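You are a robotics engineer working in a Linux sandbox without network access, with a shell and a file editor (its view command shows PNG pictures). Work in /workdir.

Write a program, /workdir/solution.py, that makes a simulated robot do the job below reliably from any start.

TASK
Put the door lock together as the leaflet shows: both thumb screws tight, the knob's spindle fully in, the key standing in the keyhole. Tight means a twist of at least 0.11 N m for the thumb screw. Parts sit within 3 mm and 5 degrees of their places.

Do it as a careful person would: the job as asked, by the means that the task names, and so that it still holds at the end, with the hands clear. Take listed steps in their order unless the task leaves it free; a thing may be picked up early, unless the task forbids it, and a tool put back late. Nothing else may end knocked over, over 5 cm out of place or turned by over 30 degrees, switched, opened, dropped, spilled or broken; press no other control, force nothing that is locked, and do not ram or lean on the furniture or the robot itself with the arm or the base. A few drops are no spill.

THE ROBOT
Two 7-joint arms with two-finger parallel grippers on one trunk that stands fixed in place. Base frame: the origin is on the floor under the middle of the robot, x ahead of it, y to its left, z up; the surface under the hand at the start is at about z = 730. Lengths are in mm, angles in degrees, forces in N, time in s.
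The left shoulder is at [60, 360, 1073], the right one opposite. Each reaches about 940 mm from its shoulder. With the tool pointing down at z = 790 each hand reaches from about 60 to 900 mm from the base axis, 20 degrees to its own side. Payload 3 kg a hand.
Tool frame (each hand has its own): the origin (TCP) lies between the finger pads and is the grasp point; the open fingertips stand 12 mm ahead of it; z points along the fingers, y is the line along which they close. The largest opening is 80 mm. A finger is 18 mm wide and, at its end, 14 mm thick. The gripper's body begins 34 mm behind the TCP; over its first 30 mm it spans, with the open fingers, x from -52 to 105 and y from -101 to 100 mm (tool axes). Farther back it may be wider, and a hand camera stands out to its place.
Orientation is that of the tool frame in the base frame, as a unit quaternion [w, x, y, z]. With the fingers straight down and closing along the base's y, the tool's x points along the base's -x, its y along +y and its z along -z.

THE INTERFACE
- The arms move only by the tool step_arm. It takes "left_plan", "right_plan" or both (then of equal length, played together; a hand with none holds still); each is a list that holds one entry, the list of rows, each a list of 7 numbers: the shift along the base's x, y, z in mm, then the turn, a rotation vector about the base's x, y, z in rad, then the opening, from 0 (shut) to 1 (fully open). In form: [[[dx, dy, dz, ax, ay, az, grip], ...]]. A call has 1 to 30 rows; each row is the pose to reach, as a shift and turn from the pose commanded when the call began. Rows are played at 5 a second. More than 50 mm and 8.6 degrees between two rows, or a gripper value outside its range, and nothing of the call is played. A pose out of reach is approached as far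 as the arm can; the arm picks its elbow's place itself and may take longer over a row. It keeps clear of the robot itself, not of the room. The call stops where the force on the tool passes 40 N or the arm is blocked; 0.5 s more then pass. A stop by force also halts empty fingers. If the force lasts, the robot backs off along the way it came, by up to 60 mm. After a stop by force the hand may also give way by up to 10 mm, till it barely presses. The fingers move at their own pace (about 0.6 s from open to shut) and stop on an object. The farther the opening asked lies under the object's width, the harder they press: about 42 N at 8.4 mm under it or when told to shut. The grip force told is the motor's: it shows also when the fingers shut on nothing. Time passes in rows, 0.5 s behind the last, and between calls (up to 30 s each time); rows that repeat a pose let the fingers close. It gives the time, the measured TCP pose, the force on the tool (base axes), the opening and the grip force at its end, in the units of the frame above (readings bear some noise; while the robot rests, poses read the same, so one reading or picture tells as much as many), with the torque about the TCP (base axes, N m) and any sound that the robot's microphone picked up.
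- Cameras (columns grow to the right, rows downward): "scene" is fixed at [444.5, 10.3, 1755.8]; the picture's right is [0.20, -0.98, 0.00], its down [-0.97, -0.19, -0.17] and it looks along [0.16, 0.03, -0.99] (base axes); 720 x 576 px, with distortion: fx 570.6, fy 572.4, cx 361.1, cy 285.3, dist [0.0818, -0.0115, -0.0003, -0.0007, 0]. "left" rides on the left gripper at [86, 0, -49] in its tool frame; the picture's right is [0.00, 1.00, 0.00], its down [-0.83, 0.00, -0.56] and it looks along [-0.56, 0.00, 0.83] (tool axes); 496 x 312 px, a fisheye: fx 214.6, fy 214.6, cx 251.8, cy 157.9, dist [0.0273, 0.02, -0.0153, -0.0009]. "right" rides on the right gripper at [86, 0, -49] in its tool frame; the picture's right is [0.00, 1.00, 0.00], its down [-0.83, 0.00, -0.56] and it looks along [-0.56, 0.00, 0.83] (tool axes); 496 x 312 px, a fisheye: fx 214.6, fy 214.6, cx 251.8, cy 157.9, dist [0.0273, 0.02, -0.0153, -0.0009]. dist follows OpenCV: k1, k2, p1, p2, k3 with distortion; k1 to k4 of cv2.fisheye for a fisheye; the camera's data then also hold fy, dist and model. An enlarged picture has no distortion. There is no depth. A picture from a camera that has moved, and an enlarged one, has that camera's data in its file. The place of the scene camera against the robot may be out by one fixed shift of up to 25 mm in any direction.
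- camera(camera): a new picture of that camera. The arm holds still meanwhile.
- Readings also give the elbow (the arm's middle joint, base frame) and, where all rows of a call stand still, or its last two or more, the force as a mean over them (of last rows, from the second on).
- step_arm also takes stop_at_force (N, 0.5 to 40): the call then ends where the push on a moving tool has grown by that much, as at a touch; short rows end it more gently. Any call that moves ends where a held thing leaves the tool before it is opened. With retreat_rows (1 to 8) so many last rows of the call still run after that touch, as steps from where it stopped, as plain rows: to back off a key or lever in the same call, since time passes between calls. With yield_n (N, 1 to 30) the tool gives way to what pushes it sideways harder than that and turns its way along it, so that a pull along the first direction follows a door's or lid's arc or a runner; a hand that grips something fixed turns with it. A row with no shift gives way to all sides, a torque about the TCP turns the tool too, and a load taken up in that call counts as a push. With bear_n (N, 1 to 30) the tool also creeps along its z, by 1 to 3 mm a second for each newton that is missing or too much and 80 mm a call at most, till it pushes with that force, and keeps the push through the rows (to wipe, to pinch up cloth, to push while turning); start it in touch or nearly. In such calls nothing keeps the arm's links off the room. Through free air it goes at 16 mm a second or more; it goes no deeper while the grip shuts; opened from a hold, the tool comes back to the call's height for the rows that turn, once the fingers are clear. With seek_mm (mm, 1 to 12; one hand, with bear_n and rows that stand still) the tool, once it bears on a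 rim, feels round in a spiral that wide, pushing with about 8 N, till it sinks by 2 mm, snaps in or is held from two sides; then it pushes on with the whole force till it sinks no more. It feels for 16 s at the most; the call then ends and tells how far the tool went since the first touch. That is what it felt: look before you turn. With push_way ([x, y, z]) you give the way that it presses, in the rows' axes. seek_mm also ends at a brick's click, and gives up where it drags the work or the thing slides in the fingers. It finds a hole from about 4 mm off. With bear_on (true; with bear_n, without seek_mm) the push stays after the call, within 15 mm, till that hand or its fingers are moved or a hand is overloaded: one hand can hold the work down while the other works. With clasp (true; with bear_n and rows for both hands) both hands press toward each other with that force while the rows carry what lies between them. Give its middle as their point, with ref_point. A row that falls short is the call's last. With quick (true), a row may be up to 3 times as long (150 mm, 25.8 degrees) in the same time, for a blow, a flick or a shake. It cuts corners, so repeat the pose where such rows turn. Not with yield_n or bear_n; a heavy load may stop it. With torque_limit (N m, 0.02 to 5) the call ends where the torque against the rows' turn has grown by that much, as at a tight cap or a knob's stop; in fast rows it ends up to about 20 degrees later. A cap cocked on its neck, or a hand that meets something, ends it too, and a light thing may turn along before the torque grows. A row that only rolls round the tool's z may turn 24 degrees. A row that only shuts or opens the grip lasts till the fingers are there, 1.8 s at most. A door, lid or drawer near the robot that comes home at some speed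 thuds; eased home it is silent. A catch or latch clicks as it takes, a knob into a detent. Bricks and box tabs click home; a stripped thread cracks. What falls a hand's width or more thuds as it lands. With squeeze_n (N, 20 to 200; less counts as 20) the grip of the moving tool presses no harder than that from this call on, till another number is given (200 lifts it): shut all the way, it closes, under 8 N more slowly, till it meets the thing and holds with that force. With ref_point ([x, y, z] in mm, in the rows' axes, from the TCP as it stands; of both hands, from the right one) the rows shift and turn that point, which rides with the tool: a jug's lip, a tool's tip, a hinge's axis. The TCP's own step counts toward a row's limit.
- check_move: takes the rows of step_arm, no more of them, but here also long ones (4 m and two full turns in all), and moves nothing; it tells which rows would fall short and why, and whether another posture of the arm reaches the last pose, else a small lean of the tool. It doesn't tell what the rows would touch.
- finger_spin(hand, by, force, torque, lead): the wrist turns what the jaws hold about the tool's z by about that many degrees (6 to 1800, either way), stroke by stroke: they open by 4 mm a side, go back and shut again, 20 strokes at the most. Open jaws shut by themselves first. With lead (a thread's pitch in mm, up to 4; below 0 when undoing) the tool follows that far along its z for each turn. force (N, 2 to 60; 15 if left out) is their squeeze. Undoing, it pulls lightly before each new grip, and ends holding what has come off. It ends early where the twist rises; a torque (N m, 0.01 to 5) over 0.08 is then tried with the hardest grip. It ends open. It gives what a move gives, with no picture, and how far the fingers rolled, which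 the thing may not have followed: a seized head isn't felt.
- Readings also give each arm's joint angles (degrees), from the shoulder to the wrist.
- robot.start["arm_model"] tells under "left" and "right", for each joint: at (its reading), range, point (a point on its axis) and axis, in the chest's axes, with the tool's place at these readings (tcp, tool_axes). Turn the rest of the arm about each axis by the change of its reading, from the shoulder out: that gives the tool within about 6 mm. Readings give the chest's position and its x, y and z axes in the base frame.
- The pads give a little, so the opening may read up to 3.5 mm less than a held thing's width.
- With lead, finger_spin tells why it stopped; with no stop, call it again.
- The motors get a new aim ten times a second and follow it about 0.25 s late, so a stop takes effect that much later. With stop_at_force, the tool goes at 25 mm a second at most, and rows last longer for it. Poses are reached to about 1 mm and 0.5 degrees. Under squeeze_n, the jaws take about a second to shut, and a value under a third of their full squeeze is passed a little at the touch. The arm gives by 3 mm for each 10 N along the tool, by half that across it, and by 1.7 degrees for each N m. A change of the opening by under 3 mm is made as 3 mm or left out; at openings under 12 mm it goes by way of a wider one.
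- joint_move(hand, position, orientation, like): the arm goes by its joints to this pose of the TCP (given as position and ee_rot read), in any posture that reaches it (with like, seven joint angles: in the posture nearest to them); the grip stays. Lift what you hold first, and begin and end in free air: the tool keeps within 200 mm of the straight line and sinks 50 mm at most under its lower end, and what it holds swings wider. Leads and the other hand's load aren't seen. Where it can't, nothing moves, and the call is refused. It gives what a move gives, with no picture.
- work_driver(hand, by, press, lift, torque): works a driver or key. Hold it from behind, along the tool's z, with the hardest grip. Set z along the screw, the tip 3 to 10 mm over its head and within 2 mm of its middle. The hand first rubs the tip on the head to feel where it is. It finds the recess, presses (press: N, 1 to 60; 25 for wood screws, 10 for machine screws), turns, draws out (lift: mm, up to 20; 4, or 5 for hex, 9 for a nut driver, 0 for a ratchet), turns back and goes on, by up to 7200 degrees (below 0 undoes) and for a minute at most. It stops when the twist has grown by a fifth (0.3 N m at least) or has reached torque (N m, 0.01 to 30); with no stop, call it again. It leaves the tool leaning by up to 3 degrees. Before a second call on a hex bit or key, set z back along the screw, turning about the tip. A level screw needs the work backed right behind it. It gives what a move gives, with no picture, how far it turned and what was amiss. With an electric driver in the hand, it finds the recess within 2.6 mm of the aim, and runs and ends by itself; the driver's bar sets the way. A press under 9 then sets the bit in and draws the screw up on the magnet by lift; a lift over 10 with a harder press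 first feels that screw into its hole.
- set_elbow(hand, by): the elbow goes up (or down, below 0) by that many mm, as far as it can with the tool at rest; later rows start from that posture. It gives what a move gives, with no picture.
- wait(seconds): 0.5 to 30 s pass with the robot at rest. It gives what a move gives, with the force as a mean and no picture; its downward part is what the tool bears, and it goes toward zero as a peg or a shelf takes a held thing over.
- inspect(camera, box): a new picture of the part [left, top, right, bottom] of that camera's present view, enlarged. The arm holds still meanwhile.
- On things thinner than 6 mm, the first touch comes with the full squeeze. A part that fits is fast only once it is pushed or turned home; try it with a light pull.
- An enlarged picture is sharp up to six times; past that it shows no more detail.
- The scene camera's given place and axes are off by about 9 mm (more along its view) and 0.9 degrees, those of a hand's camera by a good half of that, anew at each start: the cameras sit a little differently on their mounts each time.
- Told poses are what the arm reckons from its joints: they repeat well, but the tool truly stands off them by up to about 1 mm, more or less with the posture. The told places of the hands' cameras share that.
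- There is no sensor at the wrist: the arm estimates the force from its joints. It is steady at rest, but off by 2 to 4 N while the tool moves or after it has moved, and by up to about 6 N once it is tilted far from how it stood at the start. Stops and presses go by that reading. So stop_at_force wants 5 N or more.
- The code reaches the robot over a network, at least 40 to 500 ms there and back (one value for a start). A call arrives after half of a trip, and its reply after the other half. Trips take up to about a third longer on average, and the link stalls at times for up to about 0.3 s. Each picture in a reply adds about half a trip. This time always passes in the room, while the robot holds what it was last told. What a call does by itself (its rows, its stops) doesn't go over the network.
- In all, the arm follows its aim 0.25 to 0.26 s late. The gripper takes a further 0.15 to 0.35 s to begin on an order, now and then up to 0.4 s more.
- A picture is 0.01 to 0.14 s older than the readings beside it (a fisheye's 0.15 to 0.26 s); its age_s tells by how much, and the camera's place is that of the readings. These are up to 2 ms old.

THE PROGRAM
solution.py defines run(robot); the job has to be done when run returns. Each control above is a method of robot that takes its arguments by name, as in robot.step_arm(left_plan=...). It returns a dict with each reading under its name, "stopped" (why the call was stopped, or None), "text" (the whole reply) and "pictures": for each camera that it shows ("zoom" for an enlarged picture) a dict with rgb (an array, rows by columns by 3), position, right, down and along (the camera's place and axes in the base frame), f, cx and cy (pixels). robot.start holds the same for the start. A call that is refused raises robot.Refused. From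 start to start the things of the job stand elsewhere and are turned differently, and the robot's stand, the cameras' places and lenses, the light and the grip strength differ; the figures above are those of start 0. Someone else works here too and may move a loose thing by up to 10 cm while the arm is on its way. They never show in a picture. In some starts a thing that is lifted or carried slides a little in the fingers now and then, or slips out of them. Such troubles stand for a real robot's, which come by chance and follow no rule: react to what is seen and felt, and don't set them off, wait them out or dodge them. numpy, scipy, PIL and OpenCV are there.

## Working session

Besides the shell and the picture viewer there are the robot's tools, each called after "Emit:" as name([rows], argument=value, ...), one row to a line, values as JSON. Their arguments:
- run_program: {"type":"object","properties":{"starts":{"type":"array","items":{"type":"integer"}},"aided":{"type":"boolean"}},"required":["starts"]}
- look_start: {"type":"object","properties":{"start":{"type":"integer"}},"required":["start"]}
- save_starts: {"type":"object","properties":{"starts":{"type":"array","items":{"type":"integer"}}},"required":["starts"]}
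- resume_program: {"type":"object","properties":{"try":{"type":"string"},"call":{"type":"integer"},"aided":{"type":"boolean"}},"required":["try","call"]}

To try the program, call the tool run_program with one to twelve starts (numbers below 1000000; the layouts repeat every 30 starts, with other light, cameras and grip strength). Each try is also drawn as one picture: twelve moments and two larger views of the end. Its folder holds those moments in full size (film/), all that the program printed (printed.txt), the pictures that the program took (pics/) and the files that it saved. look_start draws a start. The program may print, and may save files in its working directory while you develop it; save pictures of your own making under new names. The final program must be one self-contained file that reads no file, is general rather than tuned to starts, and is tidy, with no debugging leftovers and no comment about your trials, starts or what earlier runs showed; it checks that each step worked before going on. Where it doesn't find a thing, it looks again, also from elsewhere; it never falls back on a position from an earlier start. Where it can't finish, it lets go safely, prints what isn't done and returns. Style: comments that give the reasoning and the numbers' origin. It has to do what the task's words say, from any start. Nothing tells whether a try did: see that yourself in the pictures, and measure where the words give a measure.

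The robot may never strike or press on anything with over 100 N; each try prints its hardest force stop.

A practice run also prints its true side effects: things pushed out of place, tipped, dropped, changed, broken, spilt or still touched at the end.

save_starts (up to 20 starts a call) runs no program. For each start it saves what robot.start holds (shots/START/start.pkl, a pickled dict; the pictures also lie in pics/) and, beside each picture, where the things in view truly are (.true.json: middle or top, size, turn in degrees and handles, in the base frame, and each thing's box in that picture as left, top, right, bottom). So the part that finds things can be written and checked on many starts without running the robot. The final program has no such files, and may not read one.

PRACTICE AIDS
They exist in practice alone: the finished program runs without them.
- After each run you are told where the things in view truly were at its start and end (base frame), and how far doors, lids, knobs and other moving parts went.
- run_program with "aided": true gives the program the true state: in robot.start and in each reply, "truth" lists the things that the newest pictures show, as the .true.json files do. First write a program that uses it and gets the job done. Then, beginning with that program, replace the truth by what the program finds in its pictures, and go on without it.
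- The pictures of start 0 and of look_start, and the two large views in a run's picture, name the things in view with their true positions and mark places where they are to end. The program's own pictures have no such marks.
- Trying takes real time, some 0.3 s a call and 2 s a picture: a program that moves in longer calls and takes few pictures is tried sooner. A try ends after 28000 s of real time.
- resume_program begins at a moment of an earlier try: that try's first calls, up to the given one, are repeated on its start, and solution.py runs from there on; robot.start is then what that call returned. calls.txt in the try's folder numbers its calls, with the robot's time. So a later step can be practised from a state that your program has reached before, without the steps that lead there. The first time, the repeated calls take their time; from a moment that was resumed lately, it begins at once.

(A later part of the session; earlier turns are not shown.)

```bash
cd /workdir && cat dev/p7_hands.py dev/p8_job.py dev/hooks.py dev/ckpt.py
```

```text
# ----------------------------------------------------------------------------
# Handling.
# ----------------------------------------------------------------------------


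class Hands(Sight):
    """Takes things, puts them down and puts them into the lock."""

    subject = None  # the thing in work

    def check_hold(self, arm):
        """Measures how the load lies in the fingers. It can only slide and turn between the pads."""
        thing = arm.load
        if not arm.holds():
            raise Trouble(f"the {thing.name} has left the fingers")
        own = [arm.own_view(view) for view in arm.look(np.r_[thing.points - 3, thing.points + 3])]
        others = [(other.shape, inv(arm.T) @ other.T) for other in self.bench.near(thing.points, 5, [thing])
                  if other.depth(thing.points, 6) > 0]
        near, far, frame = (0.5, 0.4, 0.5, 0.6, 1.2, 1.2), (3, 0.7, 3, 1.5, 7, 4), pose(z=6)
        fit = measure(thing.shape, arm.hold, own, near, others, frame, 1)
        slid = measure(thing.shape, arm.hold, own, far, others, frame, 3)
        if gap(slid.T, fit.T, thing.kind.skin) > 1:
            slid = measure(thing.shape, slid.T, own, near, others, frame, 1)
            fit = slid if slid.support > fit.support + 0.06 else fit
        if fit.support < SURE:
            raise Trouble(f"the {thing.name} does not show in the fingers")
        if thing.name == "knob" and not others:
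            fit.T = best_yaw(SPINDLE, fit.T, own, [(KNOB, fit.T)], 90).T
        arm.hold, thing.T = fit.T, arm.T @ fit.T

    def check_lock(self, arm, spread):
        """Measures where the lock stands, if the load lets enough of it show."""
        lock = self.lock()
        fit = measure(lock.shape, lock.T, arm.look(lock.points, 0.55), spread, self.occluders(lock.points, lock))
        if fit.support > SURE:
            self.settle(lock, fit.T)
        elif fit.count > 150:
            raise Trouble("the lock is not where it was")

    def trim(self, arm, goal, keys):
        """The pose next to goal that puts keys (tool frame) best. The arm moves in whole
        millimetres and half degrees, so the choice is among those steps from where it stands."""
        turn = np.rint(2 * twist(goal @ inv(arm.T))[3:]) / 2
        options = []
        for yaw in (0, -0.5, 0.5):
            T = pose(*arm.T[:3, 3]) @ nudge(np.r_[0, 0, 0, turn + [0, 0, yaw]]) @ pose(*-arm.T[:3, 3]) @ arm.T
            T = pose(*np.rint((apply(goal, keys) - apply(T, keys)).mean(0))) @ T
            options.append((np.square(apply(goal, keys) - apply(T, keys))[:, :2].sum() + 0.04 * abs(yaw), T))
        return min(options, key=lambda option: option[0])[1]

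    def reach_around(self, thing, move):
        """Looks at the thing from two heights on the way down, and brings the open fingers around it."""
        arm, grasp, planned, self.subject = move.arm, move.grasp, thing.T, thing
        self.use(arm)
        low = max(28, thing.points[:, 2].max() + 8 + TIP - (thing.T @ grasp.T)[2, 3])
        tilt = 0.3 if tilt_of(thing.T) < 1.5 and thing.name != "cover" else 1.5
        views = []
        for height, spread in ((low + 85, (3, 3, 2.5 * tilt, tilt, tilt, 3)), (low, (1, 1, 1, tilt, tilt, 1.5))):
            self.travel(arm, arm.within_reach(raised(thing.T @ grasp.T, height)), min(OPEN, move.opening + 20))
            views += arm.look(np.r_[thing.points - 8, thing.points + 8])
            if not self.locate(thing, views, spread, 3) or gap(thing.T, planned, thing.kind.skin) > 7:
                raise Trouble(f"the {thing.name} is not where it was")
        goal = self.trim(arm, thing.T @ grasp.T, np.array([(0, -10, 8), (0, 10, 8)]))
        arm.opening = move.opening
        arm.play(arm.between(arm.T, raised(goal, low)) + [raised(goal, low)] * 3)
        if arm.go(goal, step=5, stop_at_force=8) and arm.T[2, 3] > goal[2, 3] + 1.5:
            raise Trouble(f"the fingers met something on the way down to the {thing.name}")

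    def take(self, thing, move):
        """Grips the thing, lifts it a little and sees how it lies in the fingers."""
        arm, grasp = move.arm, move.grasp
        self.reach_around(thing, move)
        hold = inv(arm.T) @ thing.T
        arm.open_to(0)
        if not -4.5 < arm.width - grasp.width < 1.5 or arm.width < 0.2:
            raise Trouble(f"the fingers closed to {arm.width:.1f} mm, not on the {thing.name}")
        # Closing has centred it between the pads, and a round thing also in their grooves.
        x, y, _ = apply(hold @ grasp.T, [0, 0, 6])
        arm.grab(thing, pose(-x if thing.kind.axis and not grasp.leans else 0, -y) @ hold)
        thing.seat = None
        arm.reach(raised(arm.T, 14), step=4)
        arm.reach(raised(arm.T, max(0, self.bench.depth(thing.points, 2, [thing]) + 8)), step=6)
        self.check_hold(arm)

    def let_go(self, arm, width, side=1.5):
        arm.load = None
        arm.open_to(width + 2 * side)
        self.rise(arm)

    def rise(self, arm):
        """Straight up, till the fingers are well over the thing in work."""
        arm.reach(raised(arm.T, np.clip(self.subject.points[:, 2].max() + 8 + TIP - arm.T[2, 3], 30, 60)), step=8)

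    def set_down(self, move):
        """Puts the load on the table at the move's goal."""
        arm, thing = move.arm, move.arm.load
        self.travel(arm, raised(move.goal, 22) @ inv(arm.hold))
        self.check_hold(arm)
        goal = raised(move.goal, move.drop) @ inv(arm.hold)
        arm.reach(raised(goal, 20))
        if arm.go(goal, step=3, stop_at_force=7) and arm.holds() and arm.T[2, 3] > goal[2, 3] + 3.5:
            self.add("something", pose(*apply(move.goal, thing.shape.middle)[:2], self.bench.table))
            raise Trouble(f"something lies where the {thing.name} was to go")
        self.settle(thing, move.goal)
        self.let_go(arm, move.grasp.width, 3)

    def insert(self, move, seat):
        """Lowers the load into its seat (a pose in the case's frame), still holding it. Where it
        lands on something, it is lifted, measured anew and tried again, then a little to each side."""
        arm, thing = move.arm, move.arm.load

        def tool(height, aside=(0, 0)):
            return raised(self.case.T @ pose(*aside) @ seat, height) @ inv(arm.hold)

        def check(spread):
            self.check_hold(arm)
            self.check_lock(arm, spread)

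        clear = max(0, self.bench.depth(apply(self.case.T @ seat, thing.kind.skin), 4, [thing])) + 4
        self.travel(arm, arm.within_reach(tool(clear + 40)))
        check((2, 2, 1, 0.15, 0.15, 1))
        for aside in ((0, 0), (0, 0), (0.8, 0), (-0.8, 0), (0, 0.8), (0, -0.8)):
            arm.reach(tool(clear), step=15)
            check((0.4, 0.4, 0.4, 0.1, 0.1, 0.3))
            held = Grasp(inv(arm.hold), move.grasp.width)
            if gap(held.T, move.grasp.T, FINGER_POINTS) > 1.5:
                release = self.bench.release(arm, thing, held, self.case.T @ seat, thing.kind.drops)
                if not release:
                    raise Trouble(f"the {thing.name} has slid too far in the fingers")
                move.drop = release[1]
            goal = self.trim(arm, tool(move.drop, aside), apply(arm.hold, thing.kind.keys))
            arm.go(raised(goal, round(arm.T[2, 3] - goal[2, 3])))
            stopped = arm.go(goal, step=2, stop_at_force=7)
            check((0.6, 0.6, 0.4, 0.1, 0.1, 0.5))
            over = apply(inv(self.case.T) @ thing.T, thing.kind.keys) - apply(seat, thing.kind.keys)
            log('insert', bool(stopped), over.round(1).tolist(), arm.force)
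            if over[:, 2].max() < move.drop + 1.3:
                return
            arm.reach(raised(arm.T, max(0, clear - over[:, 2].min())), step=4)
        raise Trouble(f"the {thing.name} does not go in")


# ----------------------------------------------------------------------------
# The job.
# ----------------------------------------------------------------------------

# A screw meets its thread with the tip 18.8 mm up, and is home at 14.5 mm. The thread is M5 x 0.8.
THREAD, HOME, PITCH = 18.8, 14.5, 0.8
TIGHT = 0.13  # N m: a fifth over the 0.11 asked for, and just under where the pads slip on the head
# The leaflet's steps: each part with its seat in the case's frame.
STEPS = [("dead bolt", pose(27.7, -13, FLOOR)), *(("lever", pose(*PIVOT, FLOOR + 2.85 * k)) for k in (1, 2, 3)),
         ("latch bolt", pose(52.3, 34.1, FLOOR)), ("follower", pose(*HUB, FLOOR)), ("spring", pose(*SPRING_PIN, FLOOR)),
         ("cover", pose(z=RIM)), *(("thumb screw", pose(*at, THREAD - 0.5)) for at in BOSSES),
         ("knob", pose(*HUB, 6.1)), ("key", pose(*KEYHOLE, FLOOR))]


class Stuck(Exception):
    """The job cannot go on."""


class Job(Hands):
    def __init__(self, robot):
        super().__init__(robot)
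        self.done = 0  # how many of the steps

    def persist(self, step, *arguments):
        """Repeats a step till it tells that it is done; after trouble, finds out how things stand first."""
        troubled, last = False, "it does not come right"
        for _ in range(10):
            try:
                if troubled:
                    self.recover()
                troubled = False
                if step(*arguments):
                    return
            except Trouble as trouble:
                troubled, last = True, trouble
                log('TROUBLE', trouble)
                print(f"Trying again: {trouble}.")
        raise Stuck(last)

    def put_away(self, arm):
        """Sets the load down on a free place near by."""
        thing = arm.load
        arm.reach(raised(arm.T, max(0, self.bench.depth(thing.points, 2, [thing]) + 8)), step=5)
        held = Move(0, arm, Grasp(inv(arm.hold), arm.gripped + 1), 0)
        move = self.bench.detour(thing, [held], thing.middle, lambda T: 0)
        if not move:
            raise Stuck(f"there is no place to set the {thing.name} down")
        self.set_down(move)

    def recover(self):
        """Empties the hands, then makes sure of the thing in work and of the lock."""
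        for arm in self.arms:
            if arm.holds():
                self.put_away(arm)
            elif arm.T[2, 3] < self.bench.table + 150:
                arm.load = None
                arm.open_to(max(arm.width + 5, arm.opening))
                arm.go(raised(arm.T, 40), step=8)
            arm.load = None
        for thing in dict.fromkeys([self.lock(), self.subject]):
            if thing and thing.name != "leaflet":
                self.find_again(thing)

    def find_again(self, thing):
        rests = bool(self.bench.depth(thing.points, 1, [thing]) > -3)
        T = self.confirm(thing.name, [(1, thing.T, ASKEW if tilt_of(thing.T) > 2 else LEVEL)] * rests, thing, 2)
        T = self.search(thing.name, thing) if T is None else T
        if T is None:
            raise Stuck(f"the {thing.name} cannot be found")
        log('found again', thing.name, T[:3, 3], 'tilt', round(tilt_of(T)), 'moved', round(gap(T, thing.T, thing.kind.skin)))
        self.settle(thing, T)

    def get_bearings(self):
        """Calibrates both cameras and finds the things."""
        self.case, self.bench.things, shots, views = None, [], {}, []
        for arm in self.arms:
            self.use(arm)
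            shots[arm] = self.see_fingers(arm)
            views += self.survey(arm)
        self.case, heights = self.add("case", self.find_case(views)[0]), []
        for arm in self.arms[::-1]:
            if not self.calibrate(arm, shots[arm]):
                self.case = None
                raise Trouble("the case does not show from near by")
            heights.append(self.case.T[2, 3])
            log('calibrated', arm.name, twist(arm.mounting), self.case.T[:3, 3], yaw_of(self.case.T))
        self.bench.table = float(np.mean(heights))
        self.find_parts(views)
        return True

    def set_aside(self, thing, place):
        """Takes a loose part off another, or out of the room that the work at place needs."""
        bench = self.bench
        bench.reserved = Thing("workplace", place)
        move = bench.detour(thing, bench.takes(thing, thing.T, bench.usable(thing)), thing.middle, lambda T: 0)
        bench.reserved = None
        if not move:
            raise Stuck(f"there is no place to set the {thing.name} aside")
        log('== aside', thing.name, move.arm.name, move.goal[:3, 3], 'cost', round(move.cost, 1))
        self.take(thing, move)
        self.set_down(move)

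    def find_missing(self):
        """Searches again for a part that the first look missed; it may lie under the cover."""
        missing = [name for name in LOOSE if not self.bench.all(name)]
        if missing:
            T = self.search(missing[0])
            if T is None:
                self.set_aside(self.bench.all("cover")[0], self.bench.all("cover")[0].T)
                T = self.search(missing[0])
            if T is None:
                raise Stuck(f"the {missing[0]} cannot be found")
            self.add(missing[0], T)
        return len(missing) < 2

    def make_room(self):
        """Takes the cover off any part that it lies on, and brings the case where both hands reach all of it."""
        bench, case, cover = self.bench, self.case, self.bench.all("cover")[0]
        place, blocking = bench.workplace(case)
        if place is None:
            raise Stuck("there is no room to work")
        log('workplace', place[:2, 3], yaw_of(place), [b.name for b in blocking])
        if any(cover.depth(thing.points, 0) > 0 for thing in bench.things if thing.name in LOOSE and thing is not cover):
            blocking = [cover]
        if blocking:
            self.set_aside(blocking[0], place)
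            return False
        if place is not case.T:
            move = bench.cheapest(case, bench.takes(case, case.T, case.kind.grasps)[:10], [place], [0])
            self.take(case, move)
            self.set_down(move)
            self.check_lock(move.arm, (2, 2, 1, 0.15, 0.15, 1))
        return True

    def sits(self, thing, seat):
        """Whether a part is well within the 3 mm and 5 degrees allowed; if so, it is noted as part of the lock."""
        off = twist(inv(self.case.T @ seat) @ thing.T)
        off[5] = wrap(off[5], 360 / len(thing.kind.turns)) * (thing.name != "thumb screw")
        if norm(off[:3]) < 2 and norm(off[3:]) < 3.5:
            thing.seat = seat @ pose(*off[:2], 0, off[5])
            thing.T = self.case.T @ thing.seat
        return thing.seat is not None

    def install(self, name, seat):
        """One go at a step: the part into its seat, or else to a place where it can be taken better."""
        bench, goals = self.bench, [self.case.T @ seat @ pose(yaw=turn) for turn in KINDS[name].turns]
        loose = [thing for thing in bench.all(name) if thing.seat is None]
        if any(self.sits(thing, seat) for thing in loose):
            return True
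        # A part that has ended up on the lock comes first: it is in the way of the others.
        loose = [thing for thing in loose if bench.covers(self.case, self.case.T, [thing])] or loose
        routes = [route for route in ((*bench.route(thing, goals), thing) for thing in loose) if route[0]]
        if not routes:
            raise Stuck(f"no hand can bring the {name} to its place")
        move, final, thing = min(routes, key=lambda route: route[0].cost + 5 * (not route[1]))
        arm = move.arm
        log('==', name, arm.name, final, 'cost', round(move.cost, 1), 'grasp', move.grasp.T[:3, 3], np.round(np.r_[lean_and_heading(move.grasp.T)]), move.opening, move.drop)
        self.take(thing, move)
        if not final:
            self.set_down(move)
            return False
        if name == "knob":  # only now is it known how the spindle is turned
            move = bench.cheapest(thing, [Move(0, arm, Grasp(inv(arm.hold), move.grasp.width), 0)], goals, [0])
            if not move:
                raise Trouble("the knob cannot be put in as it is held")
        seat = inv(self.case.T) @ move.goal
        self.insert(move, seat)
        self.let_go(arm, move.grasp.width)
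        self.check_lock(arm, (0.6, 0.6, 0.5, 0.1, 0.1, 0.5))
        thing.T = self.case.T @ seat
        if not self.locate(thing, arm.look(np.r_[thing.points - 3, thing.points + 3]), (1, 1, 1, 1, 1, 2)):
            raise Trouble(f"the {name} does not show in its seat")
        log('seated', twist(inv(self.case.T @ seat) @ thing.T))
        return self.sits(thing, seat)

    def screw_height(self, arm, screw):
        """Measures how high a screw stands in its hole, from the hand above it."""
        self.check_lock(arm, (2, 2, 0.5, 0.1, 0.1, 1.5))
        views = arm.look(np.r_[screw.points - 4, screw.points + 4])
        fit = measure(SCREW, screw.T, views, (0.2, 0.2, 2.5, 0.3, 0.3, 0.1), self.occluders(screw.points, screw))
        if fit.support < SURE:
            screw.seat = None
            raise Stuck("a thumb screw has left its hole")
        screw.seat = pose(*screw.seat[:2, 3], (inv(self.case.T) @ fit.T)[2, 3])
        screw.T = self.case.T @ screw.seat
        return screw.seat[2, 3]

    def tighten(self, screw):
        """One go at turning a screw home: done when the wrist has felt the twist and the head is seen to be down."""
        self.subject = screw
        moves = self.bench.takes(screw, screw.T, screw.kind.grasps)
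        if not moves:
            raise Stuck("no hand can reach a thumb screw")
        move = min(moves, key=lambda move: move.cost + abs(move.arm.roll(screw.T @ move.grasp.T)[0]) / 60
                   + norm(move.arm.T[:3, 3] - screw.middle) / 200)
        arm = move.arm
        self.use(arm)
        self.travel(arm, raised(screw.T @ move.grasp.T, 30), 26)
        upright = hand_at((0, 0, 0), lean_and_heading(arm.T)[1])
        height = self.screw_height(arm, screw)
        goal = self.trim(arm, pose(*apply(screw.T, move.grasp.T[:3, 3])) @ upright, np.zeros((1, 3)))
        arm.go(raised(goal, 30))
        if arm.go(goal, step=5, stop_at_force=8) and arm.T[2, 3] > goal[2, 3] + 1.5:
            raise Trouble("the fingers met something on the way down to a thumb screw")
        # A turn more than it should take; no more, since slipping pads climb off the head.
        left, stopped = 360 * (max(0, height - HOME) / PITCH + 1), None
        while left > 30 and not stopped:
            arm.call("finger_spin", hand=arm.name, by=min(left, 900), lead=PITCH, torque=TIGHT)
            left -= max(arm.reply["fingers rolled"], 90)
            stopped = arm.reply["stopped"]
        felt = "torque asked for" in str(stopped)
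        arm.opening = max(arm.width, 24)
        self.rise(arm)
        height = self.screw_height(arm, screw)
        log('screw', height, felt, self.case.T[:2, 3], yaw_of(self.case.T))
        return felt and height < HOME + 1.2

    def run(self):
        for step in (self.get_bearings, self.find_missing, self.make_room):
            self.persist(step)
        self.assemble()

    def assemble(self):
        for name, seat in STEPS[self.done:]:
            save_state(self, self.done)
            self.persist(self.install, name, seat)
            if name == "thumb screw":
                self.persist(self.tighten, min(self.bench.all(name), key=lambda screw: norm(screw.T[:3, 3] - apply(self.case.T, seat[:3, 3]))))
            self.done += 1

    def withdraw(self):
        """Lets go of what is still held, as low as it will go, and takes both hands away."""
        for arm in self.arms:
            try:
                if arm.holds():
                    arm.go(raised(arm.T, self.bench.table - arm.T[2, 3]), step=4, stop_at_force=7)
                    self.let_go(arm, arm.width, 4)
                arm.load = None
                self.park(arm)
            except Trouble as trouble:
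                print(f"While withdrawing: {trouble}.")


def run(robot):
    job = Job(Spy(robot))
    try:
        job.run()
        print("The lock is put together.")
    except Stuck as reason:
        log('STUCK', reason)
        print(f"Stopped, because {reason}. Not done: {', '.join(name for name, _ in STEPS[job.done:])}.")
    finally:
        job.withdraw()
# ---- dev only ----
import pickle, os, time
np.set_printoptions(precision=2, suppress=True, linewidth=200)
LOG = open('log.txt', 'w'); COUNT = [0]; CLOCK = [0]
def log(*a):
    print(f'[{CLOCK[0]:.0f}s c{CALLS[0]}]', *a, file=LOG, flush=True)
CALLS = [0]
class Spy:
    def __init__(s, robot): s._r = robot; s.start = robot.start; s.Refused = robot.Refused
    def __getattr__(s, name):
        f = getattr(s._r, name)
        def g(**kw):
            r = f(**kw); CALLS[0] += 1; CLOCK[0] = r.get('t', CLOCK[0])
            if r.get('truth'): s.truth = r['truth']
            if name == 'finger_spin': log('  keys', [k for k in r if not k.startswith(('left', 'right'))]) if CALLS[0] % 50 == 0 or not hasattr(Spy, 'seen') else 0; Spy.seen = 1
            extra = [l for l in r['text'].split('\n') if not l.startswith(('t:', 'left_', 'right_', 'chest', 'left joints', 'right joints')) and l.strip()]
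            if extra and name != 'inspect': log('  !', name, {k: v for k, v in kw.items() if 'plan' not in k}, ' | '.join(extra).replace('; the commanded pose now lies on the row\'s line, as far along as the tool got', '')[:400])
            return r
        return g
def name_of(shape): return next((k.name for k in KINDS.values() if k.shape is shape), 'other')
_measure = measure
def measure(shape, T, views, spread, others=(), frame=None, tries=2):
    fit = _measure(shape, T, views, spread, others, frame, tries)
    fr = pose(*apply(T, shape.middle)) if frame is None else frame
    COUNT[0] += 1
    sd = np.sqrt(np.diag(np.linalg.inv(fit.information + np.diag(1 / np.square(spread)))))
    log(f'  fit {COUNT[0]} {name_of(shape)} {"hand" if views[0].told is MOUNT else ""} v{len(views)} n{fit.count} s{fit.support:.2f} d', twist(inv(fr) @ fit.T @ inv(T) @ fr), 'sd', sd)
    v = max(views[-4:], key=lambda v: len(v.samples(shape, fit.T, (), 12)[0]) * v.f); im = cv2.resize(v.rgb[:, :, ::-1], None, fx=1.5, fy=1.5, interpolation=cv2.INTER_CUBIC)
    p, d = v.samples(shape, fit.T, others, 5)
    for q in v.pixels(apply(inv(v.camera) @ fit.T, p)): cv2.circle(im, tuple(np.int32(((q + .5) * 1.5 - .5) * 16)), 10, (255, 0, 255), -1, cv2.LINE_AA, 4)
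    cv2.putText(im, f'{COUNT[0]} {name_of(shape)} {fit.support:.2f}', (5, 20), 0, 0.7, (255, 0, 0), 2)
    os.makedirs('fits', exist_ok=True); cv2.imwrite(f'fits/{COUNT[0]:03d}.jpg', im)
    return fit
def true_things(truth, table=730):
    names = {'lock case': 'case', 'lock lever': 'lever', 'square-holed follower': 'follower', 'latch spring': 'spring', 'lock cover': 'cover', 'door knob': 'knob', 'iron key': 'key'}
    out = []
    for t in truth:
        n = names.get(t['name'], t['name'])
        if n not in KINDS: continue
        sh = KINDS[n].shape; z = t['foot_top_z'][0]
        out.append(Thing(n, pose(*t['centre'][:2], z, t['yaw']) @ pose(*-sh.middle[:2])))
    return out
# dev checkpoints: state saved before each step, for resume_program
def save_state(job, tag):
    st=dict(table=job.bench.table, outline=job.bench.outline, things=[(t.name,t.T,t.seat) for t in job.bench.things],
            arms=[(a.mounting,a.wood,a.bias,a.opening) for a in job.arms], calls=CALLS[0], t=CLOCK[0])
    pickle.dump(st,open(f'state_{tag}.pkl','wb')); log('## checkpoint',tag,'call',CALLS[0])
def load_state(job, st):
    job.bench.table, job.bench.outline = st['table'], st['outline']
    for n,T,seat in st['things']: job.add(n,T).seat=seat
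    job.case=job.bench.all('case')[0]
    for a,(m,w,b,o) in zip(job.arms,st['arms']): a.mounting,a.wood,a.bias,a.opening=m,w,b,o; a.read(job.robot.start)
    CALLS[0]=st['calls']
def resumed(robot, start):
    spy=Spy(robot); old=pickle.load(open(start,'rb'))
    spy.start={**old, **robot.start, 'pictures': old['pictures']}
    return spy
```

Emit:
run_program(starts=[61,63,67,69,70,72,74,77], aided=true)

```text
start 61: the program ran to its end; ended at 747 s after 465 calls; force stops 0; side effects: none; picture: runs/025_start61/film.png
truly, at the start (base frame, mm): lock case middle [693.0, 50.0, 742.0], turned 123.0 degrees; dead bolt middle [599.0, 369.0, 737.0], turned -68.0 degrees; latch bolt middle [689.0, 338.0, 737.0], turned 98.0 degrees; square-holed follower middle [686.0, -128.0, 739.0], turned -162.0 degrees; latch spring middle [611.0, 224.0, 737.0], turned -9.0 degrees; lock lever middle [781.0, 335.0, 751.0], turned 0.0 degrees; lock lever middle [781.0, 280.0, 751.0], turned 0.0 degrees; lock lever middle [781.0, 225.0, 751.0], turned 0.0 degrees; lock cover middle [815.0, -306.0, 746.0], turned -88.0 degrees; door knob middle [567.0, -212.0, 767.0], turned 50.0 degrees; iron key middle [675.0, -304.0, 774.0], turned -108.0 degrees; thumb screw middle [703.0, -219.0, 767.0], turned -108.0 degrees; thumb screw middle [689.0, -262.0, 767.0], turned -108.0 degrees; lever holder middle [785.0, 280.0, 740.0], turned -90.0 degrees; screw holder middle [680.0, -290.0, 748.0], turned -108.0 degrees; lock leaflet middle [968.0, 133.0, 863.0], turned -97.0 degrees
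truly, at the end (base frame, mm): lock case middle [693.0, 50.0, 742.0], turned 123.0 degrees; dead bolt middle [628.0, 279.0, 737.0], turned -67.0 degrees; latch bolt middle [693.0, 268.0, 737.0], turned 98.0 degrees; square-holed follower middle [692.0, 44.0, 742.0], turned -163.0 degrees; latch spring middle [620.0, 205.0, 737.0], turned -9.0 degrees; lock lever middle [725.0, 168.0, 731.0], turned 7.0 degrees; lock lever middle [752.0, 206.0, 743.0], turned -2.0 degrees; lock lever middle [761.0, 181.0, 734.0], turned -5.0 degrees; lock cover middle [815.0, -306.0, 746.0], turned -88.0 degrees; door knob middle [596.0, -152.0, 767.0], turned 50.0 degrees; iron key middle [624.0, -283.0, 734.0], turned 10.0 degrees; thumb screw middle [705.0, -179.0, 737.0], turned -111.0 degrees; thumb screw middle [690.0, -201.0, 776.0], turned -108.0 degrees; screw holder middle [680.0, -290.0, 748.0], turned -108.0 degrees; cover holder middle [811.0, -187.0, 739.0], turned -93.0 degrees

start 63: the program ran to its end; ended at 697 s after 482 calls; force stops 0; side effects: none; picture: runs/025_start63/film.png
truly, at the start (base frame, mm): lock case middle [728.0, 76.0, 742.0], turned -2.0 degrees; dead bolt middle [644.0, 469.0, 737.0], turned -39.0 degrees; latch bolt middle [603.0, 21.0, 737.0], turned 84.0 degrees; square-holed follower middle [648.0, 335.0, 739.0], turned 119.0 degrees; latch spring middle [568.0, 269.0, 737.0], turned 79.0 degrees; lock lever middle [781.0, 307.0, 751.0], turned -13.0 degrees; lock lever middle [769.0, 253.0, 751.0], turned -13.0 degrees; lock lever middle [757.0, 200.0, 751.0], turned -13.0 degrees; lock cover middle [763.0, -267.0, 737.0], turned -4.0 degrees; door knob middle [685.0, -395.0, 767.0], turned 60.0 degrees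; iron key middle [626.0, -227.0, 774.0], turned -82.0 degrees; thumb screw middle [614.0, -138.0, 767.0], turned -82.0 degrees; thumb screw middle [620.0, -182.0, 767.0], turned -82.0 degrees; screw holder middle [624.0, -212.0, 748.0], turned -82.0 degrees; lever holder middle [772.0, 253.0, 740.0], turned -103.0 degrees; cover holder middle [791.0, -138.0, 739.0], turned -107.0 degrees
truly, at the end (base frame, mm): lock case middle [728.0, 76.0, 742.0], turned -2.0 degrees; dead bolt middle [661.0, 390.0, 737.0], turned -37.0 degrees; latch bolt middle [578.0, 55.0, 735.0], turned 91.0 degrees; square-holed follower middle [659.0, 296.0, 739.0], turned 118.0 degrees; latch spring middle [640.0, 183.0, 737.0], turned 79.0 degrees; lock lever middle [745.0, 151.0, 731.0], turned -12.0 degrees; lock lever middle [727.0, 69.0, 736.0], turned -23.0 degrees; lock lever middle [736.0, 142.0, 734.0], turned 1.0 degrees; lock cover middle [763.0, -267.0, 737.0], turned -4.0 degrees; door knob middle [719.0, -22.0, 767.0], turned 60.0 degrees; iron key middle [670.0, 30.0, 756.0], turned -80.0 degrees; thumb screw middle [620.0, -100.0, 738.0], turned -78.0 degrees; thumb screw middle [625.0, -82.0, 740.0], turned -163.0 degrees; cover holder middle [791.0, -138.0, 739.0], turned -107.0 degrees; lever holder middle [772.0, 253.0, 740.0], turned -103.0 degrees; screw holder middle [625.0, -211.0, 748.0], turned -83.0 degrees

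start 67: the program ran to its end; ended at 812 s after 461 calls; force stops 0; side effects: none; picture: runs/025_start67/film.png
truly, at the start (base frame, mm): lock case middle [649.0, -1.0, 742.0], turned 87.0 degrees; dead bolt middle [703.0, 180.0, 737.0], turned 74.0 degrees; latch bolt middle [657.0, 400.0, 737.0], turned -129.0 degrees; square-holed follower middle [599.0, 162.0, 739.0], turned -66.0 degrees; latch spring middle [808.0, 20.0, 737.0], turned 2.0 degrees; lock lever middle [803.0, 359.0, 751.0], turned -2.0 degrees; lock lever middle [801.0, 304.0, 751.0], turned -2.0 degrees; lock lever middle [798.0, 249.0, 751.0], turned -2.0 degrees; lock cover middle [792.0, -241.0, 751.0], turned -106.0 degrees; door knob middle [574.0, -297.0, 767.0], turned 89.0 degrees; iron key middle [665.0, -302.0, 774.0], turned -87.0 degrees; thumb screw middle [661.0, -212.0, 767.0], turned -87.0 degrees; thumb screw middle [663.0, -257.0, 767.0], turned -87.0 degrees; screw holder middle [664.0, -287.0, 748.0], turned -87.0 degrees; cover holder middle [794.0, -167.0, 739.0], turned -109.0 degrees; lever holder middle [804.0, 304.0, 740.0], turned -92.0 degrees
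truly, at the end (base frame, mm): lock case middle [649.0, -1.0, 742.0], turned 87.0 degrees; dead bolt middle [708.0, 115.0, 742.0], turned 41.0 degrees; latch bolt middle [652.0, 301.0, 737.0], turned -130.0 degrees; square-holed follower middle [653.0, 32.0, 739.0], turned 151.0 degrees; latch spring middle [819.0, 21.0, 734.0], turned -8.0 degrees; lock lever middle [649.0, -3.0, 738.0], turned -15.0 degrees; lock lever middle [721.0, 108.0, 734.0], turned 17.0 degrees; lock lever middle [692.0, 98.0, 731.0], turned -7.0 degrees; lock cover middle [792.0, -241.0, 751.0], turned -106.0 degrees; door knob middle [604.0, -315.0, 745.0], turned 20.0 degrees; iron key middle [608.0, -242.0, 753.0], turned -9.0 degrees; thumb screw middle [650.0, -23.0, 743.0], turned -155.0 degrees; thumb screw middle [663.0, -256.0, 767.0], turned -93.0 degrees; screw holder middle [664.0, -286.0, 748.0], turned -87.0 degrees; cover holder middle [794.0, -167.0, 739.0], turned -109.0 degrees

start 69: the program ran to its end; ended at 735 s after 409 calls; force stops 0; side effects: none; picture: runs/025_start69/film.png
truly, at the start (base frame, mm): lock case middle [807.0, 80.0, 742.0], turned 118.0 degrees; dead bolt middle [643.0, 352.0, 737.0], turned 72.0 degrees; latch bolt middle [657.0, 110.0, 737.0], turned 69.0 degrees; square-holed follower middle [682.0, -32.0, 739.0], turned -72.0 degrees; latch spring middle [579.0, -98.0, 737.0], turned -162.0 degrees; lock lever middle [737.0, 441.0, 751.0], turned 4.0 degrees; lock lever middle [741.0, 386.0, 751.0], turned 4.0 degrees; lock lever middle [746.0, 331.0, 751.0], turned 4.0 degrees; lock cover middle [813.0, -200.0, 750.0], turned 113.0 degrees; door knob middle [723.0, -339.0, 767.0], turned 88.0 degrees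; iron key middle [680.0, -197.0, 774.0], turned -92.0 degrees; thumb screw middle [684.0, -107.0, 767.0], turned -92.0 degrees; thumb screw middle [682.0, -152.0, 767.0], turned -92.0 degrees; screw holder middle [681.0, -182.0, 748.0], turned -92.0 degrees; lever holder middle [745.0, 386.0, 740.0], turned -86.0 degrees; cover holder middle [813.0, -122.0, 739.0], turned -73.0 degrees
truly, at the end (base frame, mm): lock case middle [807.0, 80.0, 742.0], turned 118.0 degrees; dead bolt middle [659.0, 325.0, 737.0], turned 73.0 degrees; latch bolt middle [816.0, 74.0, 751.0], turned 95.0 degrees; square-holed follower middle [660.0, -57.0, 739.0], turned -116.0 degrees; latch spring middle [793.0, 66.0, 740.0], turned -161.0 degrees; lock lever middle [789.0, 101.0, 734.0], turned -5.0 degrees; lock lever middle [760.0, 262.0, 731.0], turned -6.0 degrees; lock lever middle [757.0, 268.0, 734.0], turned -6.0 degrees; lock cover middle [813.0, -200.0, 750.0], turned 113.0 degrees; door knob middle [721.0, -4.0, 746.0], turned 122.0 degrees; iron key middle [724.0, 34.0, 734.0], turned -83.0 degrees; thumb screw middle [714.0, -62.0, 740.0], turned -92.0 degrees; thumb screw middle [722.0, -78.0, 740.0], turned -92.0 degrees; cover holder middle [813.0, -122.0, 739.0], turned -73.0 degrees; screw holder middle [681.0, -182.0, 748.0], turned -92.0 degrees; lever holder middle [745.0, 386.0, 740.0], turned -86.0 degrees

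start 70: the program ran to its end; ended at 639 s after 446 calls; force stops 0; side effects: none; picture: runs/025_start70/film.png
truly, at the start (base frame, mm): lock case middle [692.0, -13.0, 742.0], turned 2.0 degrees; dead bolt middle [633.0, 265.0, 737.0], turned 152.0 degrees; latch bolt middle [679.0, 153.0, 737.0], turned -8.0 degrees; square-holed follower middle [847.0, 46.0, 739.0], turned 87.0 degrees; latch spring middle [879.0, -105.0, 737.0], turned -173.0 degrees; lock lever middle [817.0, 340.0, 751.0], turned -10.0 degrees; lock lever middle [808.0, 286.0, 751.0], turned -10.0 degrees; lock lever middle [799.0, 232.0, 751.0], turned -10.0 degrees; lock cover middle [847.0, -221.0, 753.0], turned 89.0 degrees; door knob middle [726.0, -411.0, 767.0], turned -46.0 degrees; iron key middle [687.0, -245.0, 774.0], turned -67.0 degrees; thumb screw middle [652.0, -162.0, 767.0], turned -67.0 degrees; thumb screw middle [670.0, -203.0, 767.0], turned -67.0 degrees; screw holder middle [681.0, -231.0, 748.0], turned -67.0 degrees; cover holder middle [812.0, -279.0, 739.0], turned -84.0 degrees
truly, at the end (base frame, mm): lock case middle [692.0, -13.0, 742.0], turned 2.0 degrees; dead bolt middle [664.0, 106.0, 737.0], turned 150.0 degrees; latch bolt middle [679.0, 153.0, 737.0], turned -7.0 degrees; square-holed follower middle [806.0, 30.0, 739.0], turned 87.0 degrees; latch spring middle [748.0, -41.0, 740.0], turned -173.0 degrees; lock lever middle [809.0, 315.0, 743.0], turned -10.0 degrees; lock lever middle [808.0, 286.0, 751.0], turned -10.0 degrees; lock lever middle [760.0, 118.0, 731.0], turned 22.0 degrees; lock cover middle [847.0, -221.0, 753.0], turned 89.0 degrees; door knob middle [724.0, -385.0, 767.0], turned -46.0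 degrees; iron key middle [634.0, -308.0, 734.0], turned -128.0 degrees; thumb screw middle [672.0, -87.0, 740.0], turned -66.0 degrees; thumb screw middle [681.0, -191.0, 774.0], turned -54.0 degrees; screw holder middle [681.0, -231.0, 748.0], turned -67.0 degrees; cover holder middle [812.0, -279.0, 739.0], turned -84.0 degrees

start 72: the program ran to its end; ended at 675 s after 445 calls; force stops 0; side effects: none; picture: runs/025_start72/film.png
truly, at the start (base frame, mm): lock case middle [707.0, -71.0, 742.0], turned 167.0 degrees; dead bolt middle [585.0, 245.0, 737.0], turned -136.0 degrees; latch bolt middle [674.0, 241.0, 737.0], turned -89.0 degrees; square-holed follower middle [734.0, 37.0, 739.0], turned 64.0 degrees; latch spring middle [577.0, -35.0, 737.0], turned -87.0 degrees; lock lever middle [768.0, 331.0, 751.0], turned -2.0 degrees; lock lever middle [766.0, 276.0, 751.0], turned -2.0 degrees; lock lever middle [764.0, 221.0, 751.0], turned -2.0 degrees; lock cover middle [795.0, -350.0, 747.0], turned 88.0 degrees; door knob middle [573.0, -266.0, 767.0], turned 82.0 degrees; iron key middle [600.0, -340.0, 774.0], turned -108.0 degrees; thumb screw middle [628.0, -254.0, 767.0], turned -108.0 degrees; thumb screw middle [614.0, -297.0, 767.0], turned -108.0 degrees; screw holder middle [605.0, -325.0, 748.0], turned -108.0 degrees; cover holder middle [745.0, -244.0, 739.0], turned -71.0 degrees; lever holder middle [770.0, 276.0, 740.0], turned -92.0 degrees
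truly, at the end (base frame, mm): lock case middle [707.0, -71.0, 742.0], turned 167.0 degrees; dead bolt middle [654.0, 71.0, 739.0], turned -132.0 degrees; latch bolt middle [706.0, 58.0, 755.0], turned -106.0 degrees; square-holed follower middle [699.0, 6.0, 739.0], turned 31.0 degrees; latch spring middle [658.0, -57.0, 740.0], turned -88.0 degrees; lock lever middle [734.0, 111.0, 731.0], turned -2.0 degrees; lock lever middle [715.0, -42.0, 737.0], turned -18.0 degrees; lock lever middle [712.0, -48.0, 740.0], turned -1.0 degrees; lock cover middle [795.0, -350.0, 747.0], turned 88.0 degrees; door knob middle [650.0, -155.0, 767.0], turned 82.0 degrees; iron key middle [612.0, -211.0, 734.0], turned -109.0 degrees; thumb screw middle [657.0, -173.0, 740.0], turned 80.0 degrees; thumb screw middle [676.0, -143.0, 737.0], turned -110.0 degrees; cover holder middle [745.0, -244.0, 739.0], turned -71.0 degrees; screw holder middle [605.0, -325.0, 748.0], turned -108.0 degrees; lock leaflet middle [955.0, -18.0, 863.0], turned -87.0 degrees

start 74: the program ran to its end; ended at 836 s after 482 calls; force stops 0; side effects: none; picture: runs/025_start74/film.png
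truly, at the start (base frame, mm): lock case middle [688.0, 19.0, 742.0], turned 4.0 degrees; dead bolt middle [605.0, 130.0, 737.0], turned 7.0 degrees; latch bolt middle [784.0, -137.0, 737.0], turned -112.0 degrees; square-holed follower middle [608.0, -87.0, 739.0], turned -180.0 degrees; latch spring middle [564.0, -96.0, 737.0], turned 86.0 degrees; lock lever middle [832.0, 264.0, 751.0], turned -15.0 degrees; lock lever middle [818.0, 211.0, 751.0], turned -15.0 degrees; lock lever middle [804.0, 158.0, 751.0], turned -15.0 degrees; lock cover middle [769.0, -346.0, 755.0], turned -80.0 degrees; door knob middle [611.0, -486.0, 767.0], turned 24.0 degrees; iron key middle [639.0, -343.0, 774.0], turned -87.0 degrees; thumb screw middle [634.0, -253.0, 767.0], turned -87.0 degrees; thumb screw middle [636.0, -298.0, 767.0], turned -87.0 degrees; screw holder middle [638.0, -328.0, 748.0], turned -87.0 degrees; lever holder middle [821.0, 210.0, 740.0], turned -105.0 degrees; cover holder middle [789.0, -312.0, 739.0], turned -113.0 degrees
truly, at the end (base frame, mm): lock case middle [688.0, 19.0, 742.0], turned 4.0 degrees; dead bolt middle [663.0, 51.0, 753.0], turned 2.0 degrees; latch bolt middle [696.0, -13.0, 746.0], turned -121.0 degrees; square-holed follower middle [601.0, -89.0, 739.0], turned -116.0 degrees; latch spring middle [709.0, 3.0, 739.0], turned 91.0 degrees; lock lever middle [748.0, 130.0, 731.0], turned -36.0 degrees; lock lever middle [707.0, 39.0, 737.0], turned -9.0 degrees; lock lever middle [724.0, 59.0, 734.0], turned -2.0 degrees; lock cover middle [769.0, -346.0, 755.0], turned -80.0 degrees; door knob middle [615.0, -460.0, 767.0], turned 24.0 degrees; iron key middle [652.0, -54.0, 734.0], turned -66.0 degrees; thumb screw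 middle [916.0, -44.0, 738.0], turned -5.0 degrees; thumb screw middle [654.0, -193.0, 740.0], turned -87.0 degrees; screw holder middle [638.0, -328.0, 748.0], turned -87.0 degrees; cover holder middle [789.0, -312.0, 739.0], turned -113.0 degrees

start 77: the program ran to its end; ended at 620 s after 401 calls; force stops 0; side effects: none; picture: runs/025_start77/film.png
truly, at the start (base frame, mm): lock case middle [756.0, -6.0, 742.0], turned 5.0 degrees; dead bolt middle [659.0, 110.0, 737.0], turned 179.0 degrees; latch bolt middle [643.0, 226.0, 737.0], turned -100.0 degrees; square-holed follower middle [865.0, 301.0, 739.0], turned -108.0 degrees; latch spring middle [535.0, 204.0, 737.0], turned 62.0 degrees; lock lever middle [797.0, 215.0, 751.0], turned 4.0 degrees; lock lever middle [801.0, 160.0, 751.0], turned 4.0 degrees; lock lever middle [804.0, 105.0, 751.0], turned 4.0 degrees; lock cover middle [794.0, -209.0, 755.0], turned -14.0 degrees; door knob middle [588.0, -406.0, 767.0], turned -140.0 degrees; iron key middle [574.0, -239.0, 774.0], turned -90.0 degrees; thumb screw middle [573.0, -149.0, 767.0], turned -90.0 degrees; thumb screw middle [574.0, -194.0, 767.0], turned -90.0 degrees; lever holder middle [804.0, 160.0, 740.0], turned -86.0 degrees; screw holder middle [574.0, -224.0, 748.0], turned -90.0 degrees; cover holder middle [785.0, -161.0, 739.0], turned -116.0 degrees
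truly, at the end (base frame, mm): lock case middle [756.0, -6.0, 742.0], turned 5.0 degrees; dead bolt middle [669.0, 102.0, 737.0], turned -178.0 degrees; latch bolt middle [705.0, 151.0, 745.0], turned -96.0 degrees; square-holed follower middle [895.0, 229.0, 739.0], turned -74.0 degrees; latch spring middle [609.0, 234.0, 737.0], turned 66.0 degrees; lock lever middle [758.0, -10.0, 736.0], turned -2.0 degrees; lock lever middle [784.0, 97.0, 754.0], turned 3.0 degrees; lock lever middle [804.0, 105.0, 751.0], turned 4.0 degrees; lock cover middle [794.0, -209.0, 755.0], turned -14.0 degrees; door knob middle [686.0, -169.0, 767.0], turned -141.0 degrees; iron key middle [620.0, -99.0, 734.0], turned -153.0 degrees; thumb screw middle [676.0, -76.0, 738.0], turned -153.0 degrees; thumb screw middle [722.0, -36.0, 741.0], turned 12.0 degrees; cover holder middle [785.0, -161.0, 739.0], turned -116.0 degrees; screw holder middle [574.0, -224.0, 748.0], turned -90.0 degrees; lever holder middle [804.0, 160.0, 740.0], turned -86.0 degrees
```

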